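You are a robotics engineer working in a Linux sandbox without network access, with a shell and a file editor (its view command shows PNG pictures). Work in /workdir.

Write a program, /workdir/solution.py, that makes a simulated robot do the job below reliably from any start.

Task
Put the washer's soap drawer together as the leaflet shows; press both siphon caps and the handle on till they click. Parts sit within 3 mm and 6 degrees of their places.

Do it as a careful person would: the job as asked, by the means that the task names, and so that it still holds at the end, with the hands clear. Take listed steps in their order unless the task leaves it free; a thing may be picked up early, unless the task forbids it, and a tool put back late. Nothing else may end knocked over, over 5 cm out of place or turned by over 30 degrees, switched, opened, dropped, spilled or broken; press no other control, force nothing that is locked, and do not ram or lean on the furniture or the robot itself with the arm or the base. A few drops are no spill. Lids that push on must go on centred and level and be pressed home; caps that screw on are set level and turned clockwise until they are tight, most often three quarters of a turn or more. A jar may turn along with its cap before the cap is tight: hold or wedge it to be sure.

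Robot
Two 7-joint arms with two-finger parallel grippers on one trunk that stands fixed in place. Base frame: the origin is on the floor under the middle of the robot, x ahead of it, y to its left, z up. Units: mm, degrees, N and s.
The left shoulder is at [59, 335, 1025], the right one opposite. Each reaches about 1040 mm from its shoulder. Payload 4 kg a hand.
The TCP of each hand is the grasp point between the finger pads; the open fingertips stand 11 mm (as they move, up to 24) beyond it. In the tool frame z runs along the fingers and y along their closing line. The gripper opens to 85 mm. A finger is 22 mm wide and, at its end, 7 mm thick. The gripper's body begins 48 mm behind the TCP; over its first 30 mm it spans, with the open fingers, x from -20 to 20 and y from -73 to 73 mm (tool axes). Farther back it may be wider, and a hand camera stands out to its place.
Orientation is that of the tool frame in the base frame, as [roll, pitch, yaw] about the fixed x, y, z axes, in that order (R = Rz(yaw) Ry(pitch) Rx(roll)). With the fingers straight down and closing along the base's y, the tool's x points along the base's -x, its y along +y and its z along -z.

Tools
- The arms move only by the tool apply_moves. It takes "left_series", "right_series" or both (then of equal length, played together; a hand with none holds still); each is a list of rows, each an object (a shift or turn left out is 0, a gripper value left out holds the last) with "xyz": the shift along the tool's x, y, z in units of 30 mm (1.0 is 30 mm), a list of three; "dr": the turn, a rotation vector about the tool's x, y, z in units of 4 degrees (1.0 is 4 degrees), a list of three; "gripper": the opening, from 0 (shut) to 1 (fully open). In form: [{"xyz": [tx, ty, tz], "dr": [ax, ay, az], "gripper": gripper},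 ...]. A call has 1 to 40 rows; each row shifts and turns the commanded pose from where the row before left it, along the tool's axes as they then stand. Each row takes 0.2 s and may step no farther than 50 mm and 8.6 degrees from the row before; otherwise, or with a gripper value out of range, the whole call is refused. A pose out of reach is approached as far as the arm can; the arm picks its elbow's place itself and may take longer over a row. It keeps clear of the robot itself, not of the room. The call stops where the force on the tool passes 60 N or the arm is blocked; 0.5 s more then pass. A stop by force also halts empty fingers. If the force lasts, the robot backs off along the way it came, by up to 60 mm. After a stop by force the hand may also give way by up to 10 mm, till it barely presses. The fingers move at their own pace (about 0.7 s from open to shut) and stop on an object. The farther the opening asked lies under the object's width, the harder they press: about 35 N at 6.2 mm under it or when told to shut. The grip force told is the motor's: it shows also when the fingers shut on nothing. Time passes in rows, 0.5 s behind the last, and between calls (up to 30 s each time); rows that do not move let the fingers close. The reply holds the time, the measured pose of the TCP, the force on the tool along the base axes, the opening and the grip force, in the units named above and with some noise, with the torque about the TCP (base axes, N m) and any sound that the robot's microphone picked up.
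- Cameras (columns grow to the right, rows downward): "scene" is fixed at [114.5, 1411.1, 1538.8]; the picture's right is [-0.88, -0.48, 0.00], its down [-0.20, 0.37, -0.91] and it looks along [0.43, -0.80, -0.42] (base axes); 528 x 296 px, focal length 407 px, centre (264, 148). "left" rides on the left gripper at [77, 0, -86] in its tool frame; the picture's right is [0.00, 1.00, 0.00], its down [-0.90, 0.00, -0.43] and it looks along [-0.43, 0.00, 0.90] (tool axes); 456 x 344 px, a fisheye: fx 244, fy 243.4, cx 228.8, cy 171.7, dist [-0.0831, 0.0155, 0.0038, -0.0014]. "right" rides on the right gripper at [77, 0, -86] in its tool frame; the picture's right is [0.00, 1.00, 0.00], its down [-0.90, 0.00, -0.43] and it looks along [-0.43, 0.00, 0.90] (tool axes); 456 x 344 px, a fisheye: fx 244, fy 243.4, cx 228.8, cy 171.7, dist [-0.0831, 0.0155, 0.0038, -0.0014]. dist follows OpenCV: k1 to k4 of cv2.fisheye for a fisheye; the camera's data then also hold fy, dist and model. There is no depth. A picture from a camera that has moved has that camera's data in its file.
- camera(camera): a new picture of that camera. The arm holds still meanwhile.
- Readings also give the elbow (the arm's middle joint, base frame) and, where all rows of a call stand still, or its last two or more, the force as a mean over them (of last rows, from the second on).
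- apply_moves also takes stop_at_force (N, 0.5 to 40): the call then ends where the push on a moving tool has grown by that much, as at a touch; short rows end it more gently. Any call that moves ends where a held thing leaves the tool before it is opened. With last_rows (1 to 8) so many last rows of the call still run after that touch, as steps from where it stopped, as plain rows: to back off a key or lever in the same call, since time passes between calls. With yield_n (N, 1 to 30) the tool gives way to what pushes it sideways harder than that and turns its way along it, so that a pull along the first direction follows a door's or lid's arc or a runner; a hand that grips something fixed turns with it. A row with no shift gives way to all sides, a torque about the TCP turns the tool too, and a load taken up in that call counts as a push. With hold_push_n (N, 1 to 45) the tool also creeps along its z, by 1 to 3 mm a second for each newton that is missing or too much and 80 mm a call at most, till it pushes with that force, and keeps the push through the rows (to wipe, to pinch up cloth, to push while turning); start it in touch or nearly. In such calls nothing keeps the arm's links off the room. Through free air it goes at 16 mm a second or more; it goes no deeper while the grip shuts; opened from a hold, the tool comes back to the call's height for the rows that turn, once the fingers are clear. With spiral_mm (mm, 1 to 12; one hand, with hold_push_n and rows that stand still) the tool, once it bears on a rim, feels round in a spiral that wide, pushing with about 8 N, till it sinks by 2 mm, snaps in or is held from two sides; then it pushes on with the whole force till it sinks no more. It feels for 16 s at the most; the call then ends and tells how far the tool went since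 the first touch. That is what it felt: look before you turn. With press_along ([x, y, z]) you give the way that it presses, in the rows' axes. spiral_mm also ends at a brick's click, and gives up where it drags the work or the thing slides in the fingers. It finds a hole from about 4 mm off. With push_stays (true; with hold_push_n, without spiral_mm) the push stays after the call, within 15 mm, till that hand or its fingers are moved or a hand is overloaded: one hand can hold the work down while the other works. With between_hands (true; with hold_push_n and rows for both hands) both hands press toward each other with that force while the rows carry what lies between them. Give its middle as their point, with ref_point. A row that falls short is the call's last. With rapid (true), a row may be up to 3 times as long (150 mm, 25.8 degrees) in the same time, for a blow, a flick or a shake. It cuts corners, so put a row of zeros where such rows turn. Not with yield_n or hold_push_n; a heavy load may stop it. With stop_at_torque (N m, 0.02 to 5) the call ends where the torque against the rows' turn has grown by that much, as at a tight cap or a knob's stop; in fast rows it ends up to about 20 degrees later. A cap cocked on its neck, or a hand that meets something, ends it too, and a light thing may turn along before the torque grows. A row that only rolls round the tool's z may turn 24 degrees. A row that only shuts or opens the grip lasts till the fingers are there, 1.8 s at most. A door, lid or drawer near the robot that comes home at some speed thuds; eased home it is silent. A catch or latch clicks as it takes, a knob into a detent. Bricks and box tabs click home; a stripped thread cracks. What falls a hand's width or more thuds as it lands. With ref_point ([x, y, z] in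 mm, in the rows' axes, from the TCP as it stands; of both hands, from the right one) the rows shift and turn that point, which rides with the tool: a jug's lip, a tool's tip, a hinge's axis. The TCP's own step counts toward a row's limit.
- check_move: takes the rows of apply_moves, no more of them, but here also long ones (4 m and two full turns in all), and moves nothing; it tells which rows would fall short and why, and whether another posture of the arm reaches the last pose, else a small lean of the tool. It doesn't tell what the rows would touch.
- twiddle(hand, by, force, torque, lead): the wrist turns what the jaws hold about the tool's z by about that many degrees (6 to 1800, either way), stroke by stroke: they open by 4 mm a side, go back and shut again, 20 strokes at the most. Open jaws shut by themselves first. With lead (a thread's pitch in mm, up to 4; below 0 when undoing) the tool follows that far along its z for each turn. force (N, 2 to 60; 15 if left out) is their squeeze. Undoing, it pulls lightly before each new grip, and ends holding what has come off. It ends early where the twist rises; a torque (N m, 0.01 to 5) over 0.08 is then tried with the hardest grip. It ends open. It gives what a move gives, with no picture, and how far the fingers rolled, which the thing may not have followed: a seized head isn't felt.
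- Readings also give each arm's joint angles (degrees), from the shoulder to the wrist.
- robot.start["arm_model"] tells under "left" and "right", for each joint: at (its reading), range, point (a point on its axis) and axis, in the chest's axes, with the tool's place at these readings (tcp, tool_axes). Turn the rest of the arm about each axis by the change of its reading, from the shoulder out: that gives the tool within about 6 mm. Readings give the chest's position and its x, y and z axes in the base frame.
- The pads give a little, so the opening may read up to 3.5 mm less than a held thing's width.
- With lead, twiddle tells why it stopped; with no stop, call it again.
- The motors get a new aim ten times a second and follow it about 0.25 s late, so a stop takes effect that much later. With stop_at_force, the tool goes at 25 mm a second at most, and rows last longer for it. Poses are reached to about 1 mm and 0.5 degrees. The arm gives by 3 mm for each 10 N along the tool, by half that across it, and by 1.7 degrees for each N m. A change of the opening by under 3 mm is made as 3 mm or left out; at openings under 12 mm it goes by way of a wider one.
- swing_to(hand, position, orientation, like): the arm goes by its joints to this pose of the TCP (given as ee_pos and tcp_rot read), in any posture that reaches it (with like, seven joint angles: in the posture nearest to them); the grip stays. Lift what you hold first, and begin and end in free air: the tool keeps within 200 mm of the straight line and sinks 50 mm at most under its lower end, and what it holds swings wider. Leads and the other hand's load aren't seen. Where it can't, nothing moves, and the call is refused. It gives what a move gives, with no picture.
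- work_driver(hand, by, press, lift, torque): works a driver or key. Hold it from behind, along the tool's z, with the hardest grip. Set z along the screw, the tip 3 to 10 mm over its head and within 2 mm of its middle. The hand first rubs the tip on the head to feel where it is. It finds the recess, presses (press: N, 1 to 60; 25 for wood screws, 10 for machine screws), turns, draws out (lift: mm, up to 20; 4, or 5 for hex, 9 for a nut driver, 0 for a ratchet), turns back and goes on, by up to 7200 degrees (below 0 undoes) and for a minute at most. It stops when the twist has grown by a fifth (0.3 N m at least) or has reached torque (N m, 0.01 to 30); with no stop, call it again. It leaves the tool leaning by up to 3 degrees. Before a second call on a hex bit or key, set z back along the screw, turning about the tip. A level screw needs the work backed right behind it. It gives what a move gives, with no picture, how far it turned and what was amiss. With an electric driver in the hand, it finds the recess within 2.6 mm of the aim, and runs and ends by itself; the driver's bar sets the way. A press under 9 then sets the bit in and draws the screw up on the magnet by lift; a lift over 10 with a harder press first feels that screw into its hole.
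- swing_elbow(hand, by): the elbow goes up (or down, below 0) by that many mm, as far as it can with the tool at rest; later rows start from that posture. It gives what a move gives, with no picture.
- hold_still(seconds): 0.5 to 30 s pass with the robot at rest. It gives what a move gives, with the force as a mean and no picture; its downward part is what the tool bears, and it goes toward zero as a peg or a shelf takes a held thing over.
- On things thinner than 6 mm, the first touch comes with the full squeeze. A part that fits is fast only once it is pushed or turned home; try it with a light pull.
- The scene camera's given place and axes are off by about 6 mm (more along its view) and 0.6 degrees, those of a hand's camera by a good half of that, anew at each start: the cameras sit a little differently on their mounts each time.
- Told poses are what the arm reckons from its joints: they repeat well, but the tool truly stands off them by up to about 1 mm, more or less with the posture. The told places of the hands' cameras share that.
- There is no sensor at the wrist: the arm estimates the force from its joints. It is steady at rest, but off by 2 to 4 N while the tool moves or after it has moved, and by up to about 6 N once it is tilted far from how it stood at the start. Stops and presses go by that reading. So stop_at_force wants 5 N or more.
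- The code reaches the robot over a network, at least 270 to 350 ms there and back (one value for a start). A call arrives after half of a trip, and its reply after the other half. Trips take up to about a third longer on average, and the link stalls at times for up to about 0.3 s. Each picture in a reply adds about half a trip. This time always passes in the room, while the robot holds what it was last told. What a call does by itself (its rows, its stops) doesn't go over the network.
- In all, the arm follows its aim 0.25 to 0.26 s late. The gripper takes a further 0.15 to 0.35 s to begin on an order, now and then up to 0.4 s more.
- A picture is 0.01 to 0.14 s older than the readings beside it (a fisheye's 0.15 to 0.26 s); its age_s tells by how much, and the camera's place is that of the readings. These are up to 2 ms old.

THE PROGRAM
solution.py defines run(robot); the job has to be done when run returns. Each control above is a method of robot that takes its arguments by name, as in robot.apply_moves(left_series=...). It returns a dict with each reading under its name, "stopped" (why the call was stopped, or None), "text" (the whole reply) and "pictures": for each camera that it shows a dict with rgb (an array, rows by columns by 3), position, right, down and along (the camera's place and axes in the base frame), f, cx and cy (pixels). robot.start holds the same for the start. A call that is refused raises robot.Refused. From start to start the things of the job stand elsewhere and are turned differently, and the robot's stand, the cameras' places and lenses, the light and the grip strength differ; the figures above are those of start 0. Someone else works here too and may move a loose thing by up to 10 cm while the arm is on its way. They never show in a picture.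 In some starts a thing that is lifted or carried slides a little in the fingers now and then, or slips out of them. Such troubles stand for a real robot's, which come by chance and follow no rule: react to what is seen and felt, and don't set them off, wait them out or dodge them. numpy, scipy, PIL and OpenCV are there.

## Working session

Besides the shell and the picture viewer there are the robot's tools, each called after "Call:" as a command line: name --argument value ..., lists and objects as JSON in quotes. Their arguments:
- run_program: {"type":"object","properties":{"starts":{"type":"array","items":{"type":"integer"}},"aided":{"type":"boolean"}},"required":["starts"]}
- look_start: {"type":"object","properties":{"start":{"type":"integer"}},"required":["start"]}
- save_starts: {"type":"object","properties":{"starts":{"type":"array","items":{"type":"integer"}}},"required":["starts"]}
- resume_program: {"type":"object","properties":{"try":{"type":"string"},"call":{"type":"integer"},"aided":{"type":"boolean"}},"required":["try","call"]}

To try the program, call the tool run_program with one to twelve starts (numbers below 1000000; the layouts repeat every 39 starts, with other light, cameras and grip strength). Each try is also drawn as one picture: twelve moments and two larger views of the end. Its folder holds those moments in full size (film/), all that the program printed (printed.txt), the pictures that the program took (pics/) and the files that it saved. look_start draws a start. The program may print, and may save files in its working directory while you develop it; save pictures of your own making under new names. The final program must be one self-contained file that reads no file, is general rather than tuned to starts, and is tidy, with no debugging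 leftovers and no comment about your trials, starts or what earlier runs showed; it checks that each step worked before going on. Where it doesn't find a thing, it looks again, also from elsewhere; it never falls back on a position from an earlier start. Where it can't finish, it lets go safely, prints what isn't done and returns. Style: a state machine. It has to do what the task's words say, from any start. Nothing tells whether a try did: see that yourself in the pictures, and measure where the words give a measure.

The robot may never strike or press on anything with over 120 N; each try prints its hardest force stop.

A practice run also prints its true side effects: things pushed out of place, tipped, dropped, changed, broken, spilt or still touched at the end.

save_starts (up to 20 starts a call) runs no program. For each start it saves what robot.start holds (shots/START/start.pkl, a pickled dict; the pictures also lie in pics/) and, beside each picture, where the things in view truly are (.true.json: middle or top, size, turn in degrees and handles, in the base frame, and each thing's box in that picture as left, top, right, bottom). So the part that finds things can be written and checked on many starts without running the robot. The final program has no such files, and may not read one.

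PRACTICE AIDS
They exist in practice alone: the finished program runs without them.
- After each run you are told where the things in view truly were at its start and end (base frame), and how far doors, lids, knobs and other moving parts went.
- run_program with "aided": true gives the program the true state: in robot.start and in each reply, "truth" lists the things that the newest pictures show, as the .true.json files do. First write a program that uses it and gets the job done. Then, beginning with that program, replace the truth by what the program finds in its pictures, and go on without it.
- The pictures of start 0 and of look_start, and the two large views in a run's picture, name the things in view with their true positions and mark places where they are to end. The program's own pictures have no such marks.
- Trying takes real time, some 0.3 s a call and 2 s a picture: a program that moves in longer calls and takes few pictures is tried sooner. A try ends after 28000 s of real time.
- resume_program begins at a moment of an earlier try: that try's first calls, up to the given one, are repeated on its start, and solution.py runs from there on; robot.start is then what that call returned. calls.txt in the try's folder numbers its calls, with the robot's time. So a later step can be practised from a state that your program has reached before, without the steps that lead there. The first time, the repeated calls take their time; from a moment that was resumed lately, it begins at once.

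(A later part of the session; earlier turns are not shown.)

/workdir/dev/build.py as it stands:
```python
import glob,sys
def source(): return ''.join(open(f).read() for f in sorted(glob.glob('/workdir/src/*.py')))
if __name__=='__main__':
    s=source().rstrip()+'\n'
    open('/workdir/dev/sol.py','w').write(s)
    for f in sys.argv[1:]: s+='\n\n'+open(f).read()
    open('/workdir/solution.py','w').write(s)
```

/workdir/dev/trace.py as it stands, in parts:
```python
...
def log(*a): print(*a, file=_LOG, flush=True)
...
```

Call:
run_program --starts '[63,64,65,66,67,78,79,80,81,82,83,84]' --aided true

```text
start 63: the program ran to its end; ended at 2531 s after 883 calls; force stops 0; side effects: none; picture: runs/044_start63/film.png
truly, at the start (base frame, mm): long divider middle [428.0, 30.0, 785.0], turned -90.0 degrees; short divider middle [613.0, -160.0, 784.0], turned -90.0 degrees; gel flap middle [613.0, -240.0, 784.0], turned -90.0 degrees; sieve middle [513.0, -160.0, 784.0], turned -90.0 degrees; short divider middle [513.0, -240.0, 784.0], turned -90.0 degrees; softener cover middle [413.0, 279.0, 763.0], turned -84.0 degrees; front panel middle [578.0, 350.0, 790.0], turned 180.0 degrees; siphon cap middle [466.0, 116.0, 761.0], turned 37.0 degrees; siphon cap middle [454.0, -184.0, 761.0], turned 34.0 degrees; drawer handle middle [516.0, 226.0, 758.0], turned -83.0 degrees; soap drawer shell middle [583.0, 34.0, 778.0], turned -90.0 degrees; soap drawer job board middle [528.0, 50.0, 752.0], turned -90.0 degrees; soap drawer leaflet middle [790.0, -5.0, 873.0], turned -90.0 degrees
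truly, at the end (base frame, mm): long divider middle [583.0, 30.0, 789.0], turned -90.0 degrees; short divider middle [549.0, 50.0, 788.0], turned -90.0 degrees; gel flap middle [618.0, 70.0, 788.0], turned 89.0 degrees; short divider middle [549.0, -20.0, 788.0], turned 90.0 degrees; softener cover middle [550.0, 99.0, 813.0], turned -91.0 degrees; front panel middle [428.0, -152.0, 760.0], turned 172.0 degrees; siphon cap middle [549.0, 15.0, 775.0], turned 106.0 degrees; siphon cap middle [550.0, 80.0, 775.0], turned 18.0 degrees; drawer handle middle [428.0, -149.0, 776.0], turned 180.0 degrees
set_down: the siphon cap was let fall
set_down: the siphon cap was let fall
aim: the short divider was let fall
aim: the sieve was let fall
choose_grip: there is no way to take the sieve
choose_grip: there is no way to take the sieve
choose_grip: there is no way to take the sieve
choose_grip: there is no way to take the sieve
choose_grip: there is no way to take the sieve
FATAL sieve
aim: the front panel was let fall
aim: there is no place to look from
aim: there is no place to look from
aim: there is no place to look from
aim: there is no place to look from
aim: there is no place to look from
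FATAL front panel
aim: the handle was let fall
aim: the right hand did not get to its place (out of reach)
back_out: the handle does not go in
aim: the right hand did not get to its place (out of reach)
back_out: the handle does not go in
aim: there is no place to look from
set_down: the left hand did not get to its place (out of reach)
set_down: the left hand did not get to its place (out of reach)
set_down: the left hand did not get to its place (out of reach)
set_down: the left hand did not get to its place (out of reach)
set_down: the left hand did not get to its place (out of reach)
set_down: the left hand did not get to its place (out of reach)
set_down: the left hand did not get to its place (out of reach)
Not done: handle

start 64: the program ran to its end; ended at 3209 s after 1084 calls; force stops 1, the hardest at 60 N; side effects: none; picture: runs/044_start64/film.png
truly, at the start (base frame, mm): long divider middle [428.0, 30.0, 785.0], turned -90.0 degrees; short divider middle [613.0, -160.0, 784.0], turned -90.0 degrees; gel flap middle [613.0, -240.0, 784.0], turned -90.0 degrees; sieve middle [513.0, -160.0, 784.0], turned -90.0 degrees; short divider middle [513.0, -240.0, 784.0], turned -90.0 degrees; softener cover middle [412.0, 244.0, 763.0], turned 94.0 degrees; front panel middle [578.0, 350.0, 790.0], turned 180.0 degrees; siphon cap middle [468.0, 47.0, 761.0], turned 21.0 degrees; siphon cap middle [417.0, -283.0, 760.0], turned -8.0 degrees; drawer handle middle [540.0, 230.0, 761.0], turned 10.0 degrees; soap drawer shell middle [583.0, 34.0, 778.0], turned -90.0 degrees; soap drawer job board middle [528.0, 50.0, 752.0], turned -90.0 degrees; soap drawer leaflet middle [784.0, 64.0, 873.0], turned -91.0 degrees
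truly, at the end (base frame, mm): long divider middle [584.0, 28.0, 789.0], turned -90.0 degrees; short divider middle [617.0, -42.0, 774.0], turned -10.0 degrees; gel flap middle [618.0, 26.0, 768.0], turned 0.0 degrees; sieve middle [496.0, -133.0, 761.0], turned -90.0 degrees; short divider middle [550.0, -21.0, 788.0], turned -91.0 degrees; softener cover middle [412.0, 244.0, 763.0], turned 94.0 degrees; front panel middle [578.0, 350.0, 790.0], turned 180.0 degrees; siphon cap middle [550.0, 14.0, 775.0], turned 19.0 degrees; siphon cap middle [550.0, 79.0, 775.0], turned -152.0 degrees; drawer handle middle [540.0, 230.0, 761.0], turned 10.0 degrees
aim: the siphon cap was let fall
set_down: the siphon cap was let fall
aim: the long divider was let fall
aim: the short divider was let fall
choose_grip: there is no way to take the short divider
choose_grip: there is no way to take the short divider
choose_grip: there is no way to take the short divider
choose_grip: there is no way to take the short divider
choose_grip: there is no way to take the short divider
FATAL short divider
aim: the short divider was let fall
take: the fingers did not get hold of the short divider
take: the fingers did not get hold of the short divider
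take: the fingers did not get hold of the short divider
take: the fingers did not get hold of the short divider
aim: the sieve was let fall
take_stock: the sieve is nowhere to be seen
take_stock: the sieve is nowhere to be seen
take_stock: the sieve is nowhere to be seen
take_stock: the sieve is nowhere to be seen
take_stock: the sieve is nowhere to be seen
FATAL sieve
aim: the gel flap was let fall
take: the fingers did not get hold of the gel flap
choose_grip: there is no way to take the gel flap
choose_grip: there is no way to take the gel flap
choose_grip: there is no way to take the gel flap
choose_grip: there is no way to take the gel flap
FATAL gel flap
Not done: softener cover, front panel, handle

start 65: the program ran to its end; ended at 3011 s after 1131 calls; force stops 0; side effects: none; picture: runs/044_start65/film.png
truly, at the start (base frame, mm): long divider middle [378.0, 30.0, 785.0], turned -90.0 degrees; short divider middle [563.0, -160.0, 784.0], turned -90.0 degrees; gel flap middle [563.0, -240.0, 784.0], turned -90.0 degrees; sieve middle [463.0, -160.0, 784.0], turned -90.0 degrees; short divider middle [463.0, -240.0, 784.0], turned -90.0 degrees; softener cover middle [422.0, 286.0, 763.0], turned 9.0 degrees; front panel middle [528.0, 350.0, 790.0], turned 180.0 degrees; siphon cap middle [574.0, -287.0, 761.0], turned 27.0 degrees; siphon cap middle [693.0, -230.0, 751.0], turned -28.0 degrees; drawer handle middle [556.0, 265.0, 767.0], turned 56.0 degrees; soap drawer shell middle [533.0, 34.0, 778.0], turned -90.0 degrees; soap drawer job board middle [478.0, 50.0, 752.0], turned -90.0 degrees; soap drawer leaflet middle [735.0, 50.0, 873.0], turned -90.0 degrees
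truly, at the end (base frame, mm): long divider middle [533.0, 29.0, 789.0], turned -90.0 degrees; short divider middle [499.0, 49.0, 788.0], turned 90.0 degrees; gel flap middle [567.0, 69.0, 788.0], turned 91.0 degrees; sieve middle [568.0, -56.0, 788.0], turned -89.0 degrees; short divider middle [500.0, -21.0, 788.0], turned 90.0 degrees; softener cover middle [499.0, 98.0, 813.0], turned -90.0 degrees; front panel middle [373.0, -142.0, 763.0], turned -179.0 degrees; siphon cap middle [500.0, 14.0, 775.0], turned 122.0 degrees; siphon cap middle [499.0, 79.0, 775.0], turned 57.0 degrees; drawer handle middle [412.0, -49.0, 763.0], turned 178.0 degrees
set_down: the siphon cap was let fall
aim: the siphon cap was let fall
aim: the long divider was let fall
aim: the short divider was let fall
pass_on: the short divider left the fingers
back_out: the short divider does not go in
aim: the short divider was let fall
aim: the sieve was let fall
aim: the gel flap was let fall
aim: the front panel was let fall
aim: there is no place to look from
aim: there is no place to look from
aim: there is no place to look from
aim: there is no place to look from
aim: there is no place to look from
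FATAL front panel
aim: there is no place to look from
aim: the handle was let fall
aim: there is no place to look from
back_out: the handle does not go in
aim: there is no place to look from
aim: there is no place to look from
aim: there is no place to look from
FATAL handle
The drawer is put together.

start 66: the program ran to its end; ended at 2797 s after 977 calls; force stops 0; side effects: none; picture: runs/044_start66/film.png
truly, at the start (base frame, mm): long divider middle [428.0, -20.0, 785.0], turned -90.0 degrees; short divider middle [613.0, -210.0, 784.0], turned -90.0 degrees; gel flap middle [613.0, -290.0, 784.0], turned -90.0 degrees; sieve middle [513.0, -210.0, 784.0], turned -90.0 degrees; short divider middle [513.0, -290.0, 784.0], turned -90.0 degrees; softener cover middle [449.0, 195.0, 763.0], turned 68.0 degrees; front panel middle [578.0, 300.0, 790.0], turned 180.0 degrees; siphon cap middle [467.0, -367.0, 751.0], turned -31.0 degrees; siphon cap middle [426.0, -252.0, 761.0], turned -16.0 degrees; drawer handle middle [637.0, 210.0, 767.0], turned -117.0 degrees; soap drawer shell middle [583.0, -16.0, 778.0], turned -90.0 degrees; soap drawer job board middle [528.0, 0.0, 752.0], turned -90.0 degrees; soap drawer leaflet middle [788.0, -94.0, 873.0], turned -90.0 degrees
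truly, at the end (base frame, mm): long divider middle [583.0, -20.0, 789.0], turned -90.0 degrees; short divider middle [549.0, 0.0, 788.0], turned -90.0 degrees; gel flap middle [617.0, -61.0, 756.0], turned 92.0 degrees; sieve middle [619.0, -104.0, 788.0], turned -90.0 degrees; short divider middle [549.0, -71.0, 788.0], turned -89.0 degrees; softener cover middle [549.0, 50.0, 813.0], turned -90.0 degrees; front panel middle [591.0, 159.0, 770.0], turned 178.0 degrees; siphon cap middle [549.0, 30.0, 775.0], turned 4.0 degrees; siphon cap middle [549.0, -35.0, 775.0], turned 139.0 degrees; drawer handle middle [651.0, 202.0, 758.0], turned -108.0 degrees
set_down: the siphon cap was let fall
aim: the short divider was let fall
aim: the short divider was let fall
aim: the sieve was let fall
aim: the gel flap was let fall
choose_grip: there is no way to take the gel flap
choose_grip: there is no way to take the gel flap
choose_grip: there is no way to take the gel flap
choose_grip: there is no way to take the gel flap
choose_grip: there is no way to take the gel flap
FATAL gel flap
aim: the softener cover was let fall
aim: the front panel was let fall
choose_grip: there is no way to take the front panel
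choose_grip: there is no way to take the front panel
choose_grip: there is no way to take the front panel
choose_grip: there is no way to take the front panel
choose_grip: there is no way to take the front panel
FATAL front panel
take_stock: the handle is nowhere to be seen
take_stock: the handle is nowhere to be seen
take_stock: the handle is nowhere to be seen
take_stock: the handle is nowhere to be seen
take_stock: the handle is nowhere to be seen
take_stock: the handle is nowhere to be seen
FATAL handle
The drawer is put together.

start 67: the program ran to its end; ended at 2614 s after 976 calls; force stops 0; side effects: soapdrawer siphon1 on the floor; picture: runs/044_start67/film.png
truly, at the start (base frame, mm): long divider middle [428.0, -20.0, 785.0], turned -90.0 degrees; short divider middle [613.0, -210.0, 784.0], turned -90.0 degrees; gel flap middle [613.0, -290.0, 784.0], turned -90.0 degrees; sieve middle [513.0, -210.0, 784.0], turned -90.0 degrees; short divider middle [513.0, -290.0, 784.0], turned -90.0 degrees; softener cover middle [433.0, 226.0, 763.0], turned -90.0 degrees; front panel middle [578.0, 300.0, 790.0], turned 180.0 degrees; siphon cap middle [513.0, -373.0, 751.0], turned -47.0 degrees; siphon cap middle [598.0, -330.0, 761.0], turned 20.0 degrees; drawer handle middle [561.0, 230.0, 761.0], turned -174.0 degrees; soap drawer shell middle [583.0, -16.0, 778.0], turned -90.0 degrees; soap drawer job board middle [528.0, 0.0, 752.0], turned -90.0 degrees; soap drawer leaflet middle [792.0, -2.0, 873.0], turned -91.0 degrees
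truly, at the end (base frame, mm): long divider middle [584.0, -20.0, 789.0], turned -90.0 degrees; short divider middle [549.0, 0.0, 788.0], turned -90.0 degrees; gel flap middle [618.0, 20.0, 788.0], turned 90.0 degrees; sieve middle [618.0, -105.0, 788.0], turned 90.0 degrees; short divider middle [522.0, -192.0, 763.0], turned 90.0 degrees; softener cover middle [550.0, 49.0, 813.0], turned -90.0 degrees; front panel middle [606.0, 155.0, 763.0], turned 176.0 degrees; siphon cap middle [550.0, -35.0, 775.0], turned -19.0 degrees; siphon cap middle [1121.0, -754.0, 11.0], turned -77.0 degrees; drawer handle middle [561.0, 230.0, 761.0], turned -174.0 degrees
set_down: the siphon cap was let fall
take_stock: the siphon cap is nowhere to be seen
take_stock: the siphon cap is nowhere to be seen
take_stock: the siphon cap is nowhere to be seen
take_stock: the siphon cap is nowhere to be seen
take_stock: the siphon cap is nowhere to be seen
FATAL siphon cap
aim: the short divider was let fall
aim: the short divider was let fall
take: the fingers did not get hold of the short divider
take: the fingers did not get hold of the short divider
take: the fingers did not get hold of the short divider
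take: the fingers did not get hold of the short divider
take: the fingers did not get hold of the short divider
FATAL short divider
reach: the sieve is not where it was
reach: the sieve is not where it was
pass_on: the sieve was let fall
aim: the gel flap was let fall
aim: the softener cover was let fall
aim: the softener cover left the fingers
aim: the front panel was let fall
choose_grip: there is no way to take the front panel
choose_grip: there is no way to take the front panel
choose_grip: there is no way to take the front panel
choose_grip: there is no way to take the front panel
choose_grip: there is no way to take the front panel
FATAL front panel
Not done: handle

start 78: the program ran to its end; ended at 2444 s after 854 calls; force stops 0; side effects: none; picture: runs/044_start78/film.png
truly, at the start (base frame, mm): long divider middle [528.0, 80.0, 785.0], turned -90.0 degrees; short divider middle [713.0, -110.0, 784.0], turned -90.0 degrees; gel flap middle [713.0, -190.0, 784.0], turned -90.0 degrees; sieve middle [613.0, -110.0, 784.0], turned -90.0 degrees; short divider middle [613.0, -190.0, 784.0], turned -90.0 degrees; softener cover middle [526.0, 282.0, 763.0], turned -107.0 degrees; front panel middle [678.0, 400.0, 790.0], turned 180.0 degrees; siphon cap middle [507.0, -72.0, 761.0], turned 44.0 degrees; siphon cap middle [785.0, -229.0, 756.0], turned -40.0 degrees; drawer handle middle [720.0, 464.0, 751.0], turned 160.0 degrees; soap drawer job board middle [628.0, 100.0, 752.0], turned -90.0 degrees; soap drawer shell middle [683.0, 84.0, 778.0], turned -90.0 degrees
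truly, at the end (base frame, mm): long divider middle [683.0, 79.0, 789.0], turned -90.0 degrees; short divider middle [649.0, 3.0, 756.0], turned -89.0 degrees; gel flap middle [717.0, 120.0, 788.0], turned -90.0 degrees; sieve middle [717.0, -6.0, 788.0], turned 90.0 degrees; short divider middle [529.0, 402.0, 784.0], turned -90.0 degrees; softener cover middle [649.0, 149.0, 813.0], turned -90.0 degrees; front panel middle [683.0, 208.0, 790.0], turned -180.0 degrees; siphon cap middle [649.0, 64.0, 775.0], turned 161.0 degrees; siphon cap middle [649.0, 129.0, 775.0], turned -15.0 degrees; drawer handle middle [683.0, 227.0, 795.0], turned -180.0 degrees
set_down: the siphon cap was let fall
aim: the long divider left the fingers
pass_on: the long divider was let fall
aim: the short divider was let fall
choose_grip: there is no way to take the short divider
choose_grip: there is no way to take the short divider
choose_grip: there is no way to take the short divider
choose_grip: there is no way to take the short divider
choose_grip: there is no way to take the short divider
FATAL short divider
aim: the short divider was let fall
back_out: the short divider does not go in
back_out: the short divider does not go in
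back_out: the short divider does not go in
back_out: the short divider does not go in
back_out: the short divider does not go in
set_down: the short divider left the fingers
FATAL short divider
aim: the sieve was let fall
The drawer is put together.

start 79: the program ran to its end; ended at 2466 s after 959 calls; force stops 0; side effects: none; picture: runs/044_start79/film.png
truly, at the start (base frame, mm): long divider middle [528.0, -70.0, 785.0], turned -90.0 degrees; short divider middle [713.0, -260.0, 784.0], turned -90.0 degrees; gel flap middle [713.0, -340.0, 784.0], turned -90.0 degrees; sieve middle [613.0, -260.0, 784.0], turned -90.0 degrees; short divider middle [613.0, -340.0, 784.0], turned -90.0 degrees; softener cover middle [543.0, 149.0, 763.0], turned -144.0 degrees; front panel middle [678.0, 250.0, 790.0], turned 180.0 degrees; siphon cap middle [568.0, 19.0, 761.0], turned -14.0 degrees; siphon cap middle [636.0, -417.0, 751.0], turned 21.0 degrees; drawer handle middle [737.0, 159.0, 758.0], turned 94.0 degrees; soap drawer job board middle [628.0, -50.0, 752.0], turned -90.0 degrees; soap drawer shell middle [683.0, -66.0, 778.0], turned -90.0 degrees
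truly, at the end (base frame, mm): long divider middle [684.0, -71.0, 789.0], turned -90.0 degrees; short divider middle [650.0, -51.0, 788.0], turned -90.0 degrees; gel flap middle [718.0, -31.0, 788.0], turned 90.0 degrees; sieve middle [718.0, -156.0, 788.0], turned -91.0 degrees; short divider middle [652.0, -138.0, 774.0], turned 177.0 degrees; softener cover middle [651.0, -1.0, 813.0], turned -90.0 degrees; front panel middle [684.0, 58.0, 790.0], turned 180.0 degrees; siphon cap middle [650.0, -21.0, 775.0], turned 33.0 degrees; siphon cap middle [650.0, -86.0, 775.0], turned 87.0 degrees; drawer handle middle [684.0, 76.0, 795.0], turned 0.0 degrees
set_down: the siphon cap was let fall
set_down: the siphon cap left the fingers
aim: the short divider was let fall
aim: the short divider was let fall
choose_grip: there is no way to take the short divider
choose_grip: there is no way to take the short divider
choose_grip: there is no way to take the short divider
choose_grip: there is no way to take the short divider
choose_grip: there is no way to take the short divider
FATAL short divider
aim: the gel flap was let fall
back_out: the gel flap does not go in
aim: the softener cover was let fall
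aim: the front panel was let fall
aim: the handle was let fall
The drawer is put together.

start 80: the program ran to its end; ended at 2704 s after 998 calls; force stops 0; side effects: none; picture: runs/044_start80/film.png
truly, at the start (base frame, mm): long divider middle [528.0, -70.0, 785.0], turned -90.0 degrees; short divider middle [713.0, -260.0, 784.0], turned -90.0 degrees; gel flap middle [713.0, -340.0, 784.0], turned -90.0 degrees; sieve middle [613.0, -260.0, 784.0], turned -90.0 degrees; short divider middle [613.0, -340.0, 784.0], turned -90.0 degrees; softener cover middle [533.0, 176.0, 763.0], turned -90.0 degrees; front panel middle [678.0, 250.0, 790.0], turned 180.0 degrees; siphon cap middle [560.0, -289.0, 761.0], turned -13.0 degrees; siphon cap middle [498.0, -422.0, 751.0], turned -52.0 degrees; drawer handle middle [729.0, 304.0, 753.0], turned -13.0 degrees; soap drawer job board middle [628.0, -50.0, 752.0], turned -90.0 degrees; soap drawer shell middle [683.0, -66.0, 778.0], turned -90.0 degrees
truly, at the end (base frame, mm): long divider middle [682.0, -88.0, 789.0], turned -90.0 degrees; short divider middle [648.0, -68.0, 788.0], turned -91.0 degrees; gel flap middle [720.0, -132.0, 780.0], turned 31.0 degrees; sieve middle [715.0, -173.0, 788.0], turned -90.0 degrees; short divider middle [648.0, -138.0, 788.0], turned -90.0 degrees; softener cover middle [648.0, -19.0, 813.0], turned -91.0 degrees; front panel middle [686.0, 94.0, 759.0], turned 180.0 degrees; siphon cap middle [648.0, -103.0, 775.0], turned -13.0 degrees; drawer handle middle [528.0, -200.0, 758.0], turned 1.0 degrees
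set_down: the siphon cap was let fall
reach: the siphon cap is not where it was
aim: the short divider was let fall
aim: the short divider was let fall
choose_grip: there is no way to take the short divider
take: the fingers met something on the way to the short divider
aim: the sieve was let fall
aim: the gel flap was let fall
choose_grip: there is no way to take the gel flap
choose_grip: there is no way to take the gel flap
choose_grip: there is no way to take the gel flap
choose_grip: there is no way to take the gel flap
choose_grip: there is no way to take the gel flap
FATAL gel flap
aim: the softener cover was let fall
aim: the front panel was let fall
aim: the handle was let fall
back_out: the handle does not go in
back_out: the handle does not go in
back_out: the handle does not go in
back_out: the handle does not go in
back_out: the handle does not go in
FATAL handle
The drawer is put together.

start 81: the program ran to its end; ended at 1962 s after 727 calls; force stops 0; side effects: none; picture: runs/044_start81/film.png
truly, at the start (base frame, mm): long divider middle [528.0, -20.0, 785.0], turned -90.0 degrees; short divider middle [713.0, -210.0, 784.0], turned -90.0 degrees; gel flap middle [713.0, -290.0, 784.0], turned -90.0 degrees; sieve middle [613.0, -210.0, 784.0], turned -90.0 degrees; short divider middle [613.0, -290.0, 784.0], turned -90.0 degrees; softener cover middle [539.0, 190.0, 763.0], turned 68.0 degrees; front panel middle [678.0, 300.0, 790.0], turned 180.0 degrees; siphon cap middle [619.0, -360.0, 751.0], turned 2.0 degrees; siphon cap middle [673.0, -242.0, 761.0], turned -2.0 degrees; drawer handle middle [528.0, 344.0, 757.0], turned -167.0 degrees; soap drawer job board middle [628.0, 0.0, 752.0], turned -90.0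 degrees; soap drawer shell middle [683.0, -16.0, 778.0], turned -90.0 degrees
truly, at the end (base frame, mm): long divider middle [674.0, 31.0, 789.0], turned -90.0 degrees; short divider middle [570.0, 64.0, 752.0], turned 72.0 degrees; gel flap middle [713.0, -290.0, 784.0], turned -90.0 degrees; sieve middle [613.0, -210.0, 784.0], turned -90.0 degrees; short divider middle [528.0, -113.0, 752.0], turned -81.0 degrees; softener cover middle [539.0, 190.0, 763.0], turned 68.0 degrees; front panel middle [678.0, 300.0, 790.0], turned 180.0 degrees; siphon cap middle [648.0, 16.0, 775.0], turned 178.0 degrees; siphon cap middle [648.0, 81.0, 775.0], turned 75.0 degrees; drawer handle middle [528.0, 344.0, 757.0], turned -167.0 degrees
set_down: the siphon cap was let fall
aim: the long divider was let fall
take_stock: the long divider is nowhere to be seen
take_stock: the long divider is nowhere to be seen
take_stock: the long divider is nowhere to be seen
take_stock: the long divider is nowhere to be seen
take_stock: the long divider is nowhere to be seen
FATAL long divider
fit: the right hand did not get to its place (out of reach)
aim: the short divider was let fall
back_out: the short divider does not go in
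back_out: the short divider does not go in
back_out: the short divider does not go in
back_out: the short divider does not go in
back_out: the short divider does not go in
FATAL short divider
aim: the short divider was let fall
back_out: the short divider does not go in
back_out: the short divider does not go in
back_out: the short divider does not go in
back_out: the short divider does not go in
back_out: the short divider does not go in
FATAL short divider
Not done: sieve, gel flap, softener cover, front panel, handle

start 82: the program ran to its end; ended at 2875 s after 1044 calls; force stops 0; side effects: none; picture: runs/044_start82/film.png
truly, at the start (base frame, mm): long divider middle [428.0, 30.0, 785.0], turned -90.0 degrees; short divider middle [613.0, -160.0, 784.0], turned -90.0 degrees; gel flap middle [613.0, -240.0, 784.0], turned -90.0 degrees; sieve middle [513.0, -160.0, 784.0], turned -90.0 degrees; short divider middle [513.0, -240.0, 784.0], turned -90.0 degrees; softener cover middle [433.0, 276.0, 763.0], turned -90.0 degrees; front panel middle [578.0, 350.0, 790.0], turned 180.0 degrees; siphon cap middle [477.0, 9.0, 761.0], turned 36.0 degrees; siphon cap middle [468.0, -314.0, 751.0], turned -104.0 degrees; drawer handle middle [498.0, 278.0, 758.0], turned -91.0 degrees; soap drawer shell middle [583.0, 34.0, 778.0], turned -90.0 degrees; soap drawer job board middle [528.0, 50.0, 752.0], turned -90.0 degrees; soap drawer leaflet middle [785.0, 50.0, 873.0], turned -90.0 degrees
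truly, at the end (base frame, mm): long divider middle [583.0, 31.0, 789.0], turned -90.0 degrees; gel flap middle [617.0, 72.0, 788.0], turned -90.0 degrees; sieve middle [558.0, -132.0, 760.0], turned -89.0 degrees; short divider middle [584.0, -120.0, 758.0], turned -90.0 degrees; softener cover middle [550.0, 101.0, 813.0], turned -90.0 degrees; front panel middle [425.0, 199.0, 790.0], turned 180.0 degrees; drawer handle middle [500.0, 277.0, 758.0], turned -99.0 degrees
set_down: the siphon cap was let fall
set_down: the siphon cap was let fall
aim: the long divider was let fall
aim: the short divider was let fall
aim: the short divider was let fall
take: the fingers did not get hold of the short divider
choose_grip: there is no way to take the short divider
take: the fingers did not get hold of the short divider
take: the fingers did not get hold of the short divider
choose_grip: there is no way to take the short divider
FATAL short divider
aim: the sieve was let fall
take_stock: the sieve is nowhere to be seen
take_stock: the sieve is nowhere to be seen
take_stock: the sieve is nowhere to be seen
take_stock: the sieve is nowhere to be seen
take_stock: the sieve is nowhere to be seen
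FATAL sieve
aim: the gel flap was let fall
aim: the front panel was let fall
aim: there is no place to look from
aim: there is no place to look from
aim: there is no place to look from
aim: there is no place to look from
aim: there is no place to look from
FATAL front panel
Not done: handle

start 83: the program ran to its end; ended at 2683 s after 988 calls; force stops 0; side effects: soapdrawer siphon0 on the floor; picture: runs/044_start83/film.png
truly, at the start (base frame, mm): long divider middle [378.0, 30.0, 785.0], turned -90.0 degrees; short divider middle [563.0, -160.0, 784.0], turned -90.0 degrees; gel flap middle [563.0, -240.0, 784.0], turned -90.0 degrees; sieve middle [463.0, -160.0, 784.0], turned -90.0 degrees; short divider middle [463.0, -240.0, 784.0], turned -90.0 degrees; softener cover middle [377.0, 238.0, 763.0], turned 22.0 degrees; front panel middle [528.0, 350.0, 790.0], turned 180.0 degrees; siphon cap middle [640.0, -275.0, 751.0], turned -68.0 degrees; siphon cap middle [524.0, -312.0, 751.0], turned 167.0 degrees; drawer handle middle [541.0, 199.0, 758.0], turned -9.0 degrees; soap drawer shell middle [533.0, 34.0, 778.0], turned -90.0 degrees; soap drawer job board middle [478.0, 50.0, 752.0], turned -90.0 degrees; soap drawer leaflet middle [738.0, 51.0, 873.0], turned -90.0 degrees
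truly, at the end (base frame, mm): long divider middle [534.0, 29.0, 789.0], turned -90.0 degrees; short divider middle [500.0, 49.0, 788.0], turned 90.0 degrees; gel flap middle [568.0, 69.0, 788.0], turned 90.0 degrees; sieve middle [567.0, -56.0, 788.0], turned -90.0 degrees; short divider middle [500.0, -21.0, 788.0], turned 90.0 degrees; softener cover middle [501.0, 99.0, 813.0], turned -90.0 degrees; front panel middle [534.0, 158.0, 790.0], turned 180.0 degrees; siphon cap middle [500.0, 79.0, 775.0], turned 63.0 degrees; drawer handle middle [534.0, 177.0, 795.0], turned 180.0 degrees
aim: the siphon cap was let fall
set_down: the siphon cap was let fall
take_stock: the siphon cap is nowhere to be seen
take_stock: the siphon cap is nowhere to be seen
take_stock: the siphon cap is nowhere to be seen
take_stock: the siphon cap is nowhere to be seen
take_stock: the siphon cap is nowhere to be seen
FATAL siphon cap
aim: the short divider was let fall
aim: the sieve was let fall
back_out: the gel flap does not go in
aim: the softener cover was let fall
aim: the front panel was let fall
back_out: the front panel does not go in
aim: the handle was let fall
aim: the handle left the fingers
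aim: the handle left the fingers
The drawer is put together.

start 84: the program ran to its end; ended at 2539 s after 953 calls; force stops 0; side effects: none; picture: runs/044_start84/film.png
truly, at the start (base frame, mm): long divider middle [428.0, 80.0, 785.0], turned -90.0 degrees; short divider middle [613.0, -110.0, 784.0], turned -90.0 degrees; gel flap middle [613.0, -190.0, 784.0], turned -90.0 degrees; sieve middle [513.0, -110.0, 784.0], turned -90.0 degrees; short divider middle [513.0, -190.0, 784.0], turned -90.0 degrees; softener cover middle [458.0, 280.0, 763.0], turned 90.0 degrees; front panel middle [578.0, 400.0, 790.0], turned -180.0 degrees; siphon cap middle [529.0, -260.0, 751.0], turned 160.0 degrees; siphon cap middle [419.0, -226.0, 761.0], turned 10.0 degrees; drawer handle middle [605.0, 343.0, 758.0], turned 5.0 degrees; soap drawer job board middle [528.0, 100.0, 752.0], turned -90.0 degrees; soap drawer shell middle [583.0, 84.0, 778.0], turned -90.0 degrees; soap drawer leaflet middle [785.0, 100.0, 873.0], turned -90.0 degrees
truly, at the end (base frame, mm): long divider middle [581.0, 77.0, 789.0], turned -90.0 degrees; gel flap middle [616.0, 159.0, 768.0], turned 0.0 degrees; sieve middle [615.0, -7.0, 788.0], turned -90.0 degrees; short divider middle [548.0, 28.0, 788.0], turned -90.0 degrees; softener cover middle [548.0, 147.0, 813.0], turned -90.0 degrees; front panel middle [426.0, -93.0, 760.0], turned -178.0 degrees; siphon cap middle [548.0, 63.0, 775.0], turned -56.0 degrees; drawer handle middle [561.0, -151.0, 758.0], turned 0.0 degrees
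reach: the siphon cap is not where it was
aim: the siphon cap was let fall
aim: the short divider was let fall
take: the fingers did not get hold of the short divider
aim: the gel flap was let fall
choose_grip: there is no way to take the gel flap
choose_grip: there is no way to take the gel flap
choose_grip: there is no way to take the gel flap
choose_grip: there is no way to take the gel flap
choose_grip: there is no way to take the gel flap
FATAL gel flap
aim: the softener cover was let fall
take: the softener cover left the fingers
aim: the front panel was let fall
aim: there is no place to look from
aim: there is no place to look from
aim: there is no place to look from
aim: there is no place to look from
aim: there is no place to look from
FATAL front panel
take: the handle left the fingers
back_out: the handle does not go in
aim: the handle was let fall
aim: there is no place to look from
back_out: the handle does not go in
aim: there is no place to look from
back_out: the handle does not go in
aim: there is no place to look from
FATAL handle
The drawer is put together.
```

```bash
cd /workdir/dev; python3 build.py trace.py; cat > dl <<'EOF'
#!/bin/bash
# dl RUN_START PATTERN [lines] : compact log after the last drop of a part
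f=$(ls -d /workdir/runs/*$1)/log.txt
n=$(grep -n "## DROP $2" $f | ${4:-tail} -1 | cut -d: -f1)
tail -n +$n $f | sed 's/head pan, tilt: \[[^]]*\]\( | \)\?//; s/\.0\([],]\)/\1/g; s/the force on the tool changed by as much as was asked.*/FORCE/; s/{.stop_at_force.: \([0-9]*\)}/s\1/; s/ cpu=[0-9]*//' | grep -v "^== \(choose_part\|size_up\|done\|let_go\|recover\|take\|set_down\|release\|reach\|find\|look_round\)" | grep -v "^   call . [0-9]* s\(10\|20\|7\|1[0-9]\) F.*[0-9]  *$" | grep -v "^   call . [0-9]*  F.*[0-9]  *$" | head -${3:-16} | cut -c1-170
EOF
chmod +x dl; for s in 63 65 82 84; do echo "#### $s"; ./dl 044_start$s front 14; done
```

```text
#### 63
## DROP front panel 6 11 [58.2, 164.6, 112.3]
!! aim: the front panel was let fall
  spot front panel False [58.2, 164.6, 51.2]  [0.02] [9, -11.6, 34.1] [119]
  spot front panel True [49, 175.7, 18] [0, -1, 0.03] [0.68, 0.68, 0.48, 0.68, 0.89, 0.68, 0.68, 0.51] [-0.2, -0.5, 0.9] [119, 120, 121, 122]
== choose_grip [front panel] t=1818 views=123 call=620
  plan left pass w 80 tilts [8, 48] slack [44, 30] room [4.7, 8] to [-105, -219, 73]
  reach [0.91] [-0, -0, -0, 0, -0, 0.1] [-0.2, -0.5, 0.9]
== pass_on [front panel] t=1856 views=124 call=629
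  gauge front panel 0.92 moved [-0.5, -0.2, 0.3, -0.4, -0, -0.4] to place [-158.6, -332.2, 73.2, 44.7, 10, -4.1] shell [0.2, -0.7, -0.1, 0, 0, -0] [-0.2, -0.1, 0] [124, 1
== aim [front panel] t=1889 views=126 call=643
   call r 1  F [0, -1, -2] open 8.0 41.0 [4.2, 2.9, 72.4, 0.1, 4.1, -0.3] 
   call r 3  F [-1, 1, -2] open 8.0 40.4 [2.5, 2.7, 70.9, 0.1, 4.1, 0.2] 
!! aim: there is no place to look from
== aim [front panel] t=1918 views=126 call=651
#### 65
## DROP front panel 8 14 [56.6, 164.7, 125.1]
!! aim: the front panel was let fall
  spot front panel False [56.6, 164.7, 43.7]  [0] [-26.7, -33.3, 10.2] [142]
  spot front panel False None  [0.47, 0.18, 0, 0.24, 0.39, 0.19, 0.23, 0]  [142, 143, 144, 145]
== search [front panel] t=2167 views=146 call=817
  spot front panel True [83.9, 198.3, 26.9] [-0.2, -0.98, 0.05] [0.4, 0.49, 0.6, 0.34, 0.42, 0.6, 0.46, 0.4] [0.6, 0.2, -6.7] [146, 147, 148, 149]
  spot handle False None  [0, 0, 0.29, 0.24]  [146, 147, 148, 149]
  spot front panel True [84.1, 198.5, 27.6] [-0.2, -0.98, -0] [0.78] [0.8, 0.5, -5.9] [156, 157]
== choose_grip [front panel] t=2309 views=158 call=860
  plan left pass w 80 tilts [4, 39] slack [34, 21] room [8, 8] to [-125, 201, 80]
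  reach [0.95] [0.2, 1.2, 0.2, 3.5, -0, 0] [1.2, 0.5, -7.1]
== pass_on [front panel] t=2332 views=159 call=869
  gauge front panel 0.74 moved [-3.3, -5.9, -0.7, 1.2, -0.9, -0.6] to place [-181.8, 84.1, 75.3, 53.7, 26, 32.4] shell [1, 0, 0.6, 0, 0, 0] [2.5, -4.1, -6.6] [159, 160]
== aim [front panel] t=2361 views=161 call=883
#### 82
## DROP front panel 7 11 [58.8, 138.9, 119.9]
!! aim: the front panel was let fall
  spot front panel False [58.8, 138.9, 45.2]  [0.17] [18.6, -29.6, 33.8] [195]
  spot front panel True [40.9, 168.9, 13.2] [0.06, -1, 0.02] [0.12, 0, 0.95, 0.57, 0.88, 0.94, 0.57, 0.88] [0.8, 0.5, 1.8] [195, 196, 197, 198]
== choose_grip [front panel] t=2749 views=199 call=995
  plan left pass w 80 tilts [3, 33] slack [21, 37] room [8, 8] to [-108, -212, 86]
  reach [0.95] [-0, -0.3, 0.1, -0.1, -0, 0] [0.7, 0.4, 1.6]
== pass_on [front panel] t=2775 views=200 call=1004
  gauge front panel 0.91 moved [-1.2, -1, 0, 0.4, 0.2, -0.3] to place [-166.1, -328.4, 84.2, 64.7, 23, -10.8] shell [0.1, 1.4, 0.6, -0, 0, -0.2] [-0.1, 0.1, 0.4] [200, 20
== aim [front panel] t=2807 views=202 call=1018
!! aim: there is no place to look from
== aim [front panel] t=2835 views=202 call=1025
!! aim: there is no place to look from
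== aim [front panel] t=2839 views=202 call=1027
#### 84
## DROP front panel 5 11 [54.6, 191.1, 106.5]
!! aim: the front panel was let fall
  spot front panel False [54.6, 191.1, 43.2]  [0] [-13.1, 29.3, 31.9] [135]
  spot front panel True [67, 161.4, 11.7] [0, -0.97, 0.26] [0, 0, 0.96, 0.9, 0.96, 0.59, 0.96, 0.2] [-0.7, -0.3, 0.4] [135, 136, 137, 138]
== choose_grip [front panel] t=1881 views=139 call=705
  plan left pass w 80 tilts [15, 22] slack [14, 22] room [7.3, 8] to [-115, -113, 142]
  reach [0.96] [0, 0.1, 0.1, 0, -0, -0] [-0.7, -0.4, 0.5]
   short left [4.8, 1.3] goal [667, 254, 842] [-0.05, 0.25, -0.97] model [654, 23, 77, 145] q [6, 58, -18, 56, 30, 78, 143] elbow [412, 297, 1253]
== pass_on [front panel] t=1911 views=140 call=714
  gauge front panel 0.93 moved [1.3, -9.1, -0.2, 1.2, -0.3, 7.4] to place [-169.4, -225.6, 132.8, 74.5, 22.9, 11.3] shell [0.3, -1.1, 0.4, 0, -0, 0.2] [0.2, 0.5, -0] [140
== aim [front panel] t=1944 views=142 call=728
!! aim: there is no place to look from
== aim [front panel] t=1972 views=142 call=734
!! aim: there is no place to look from
```

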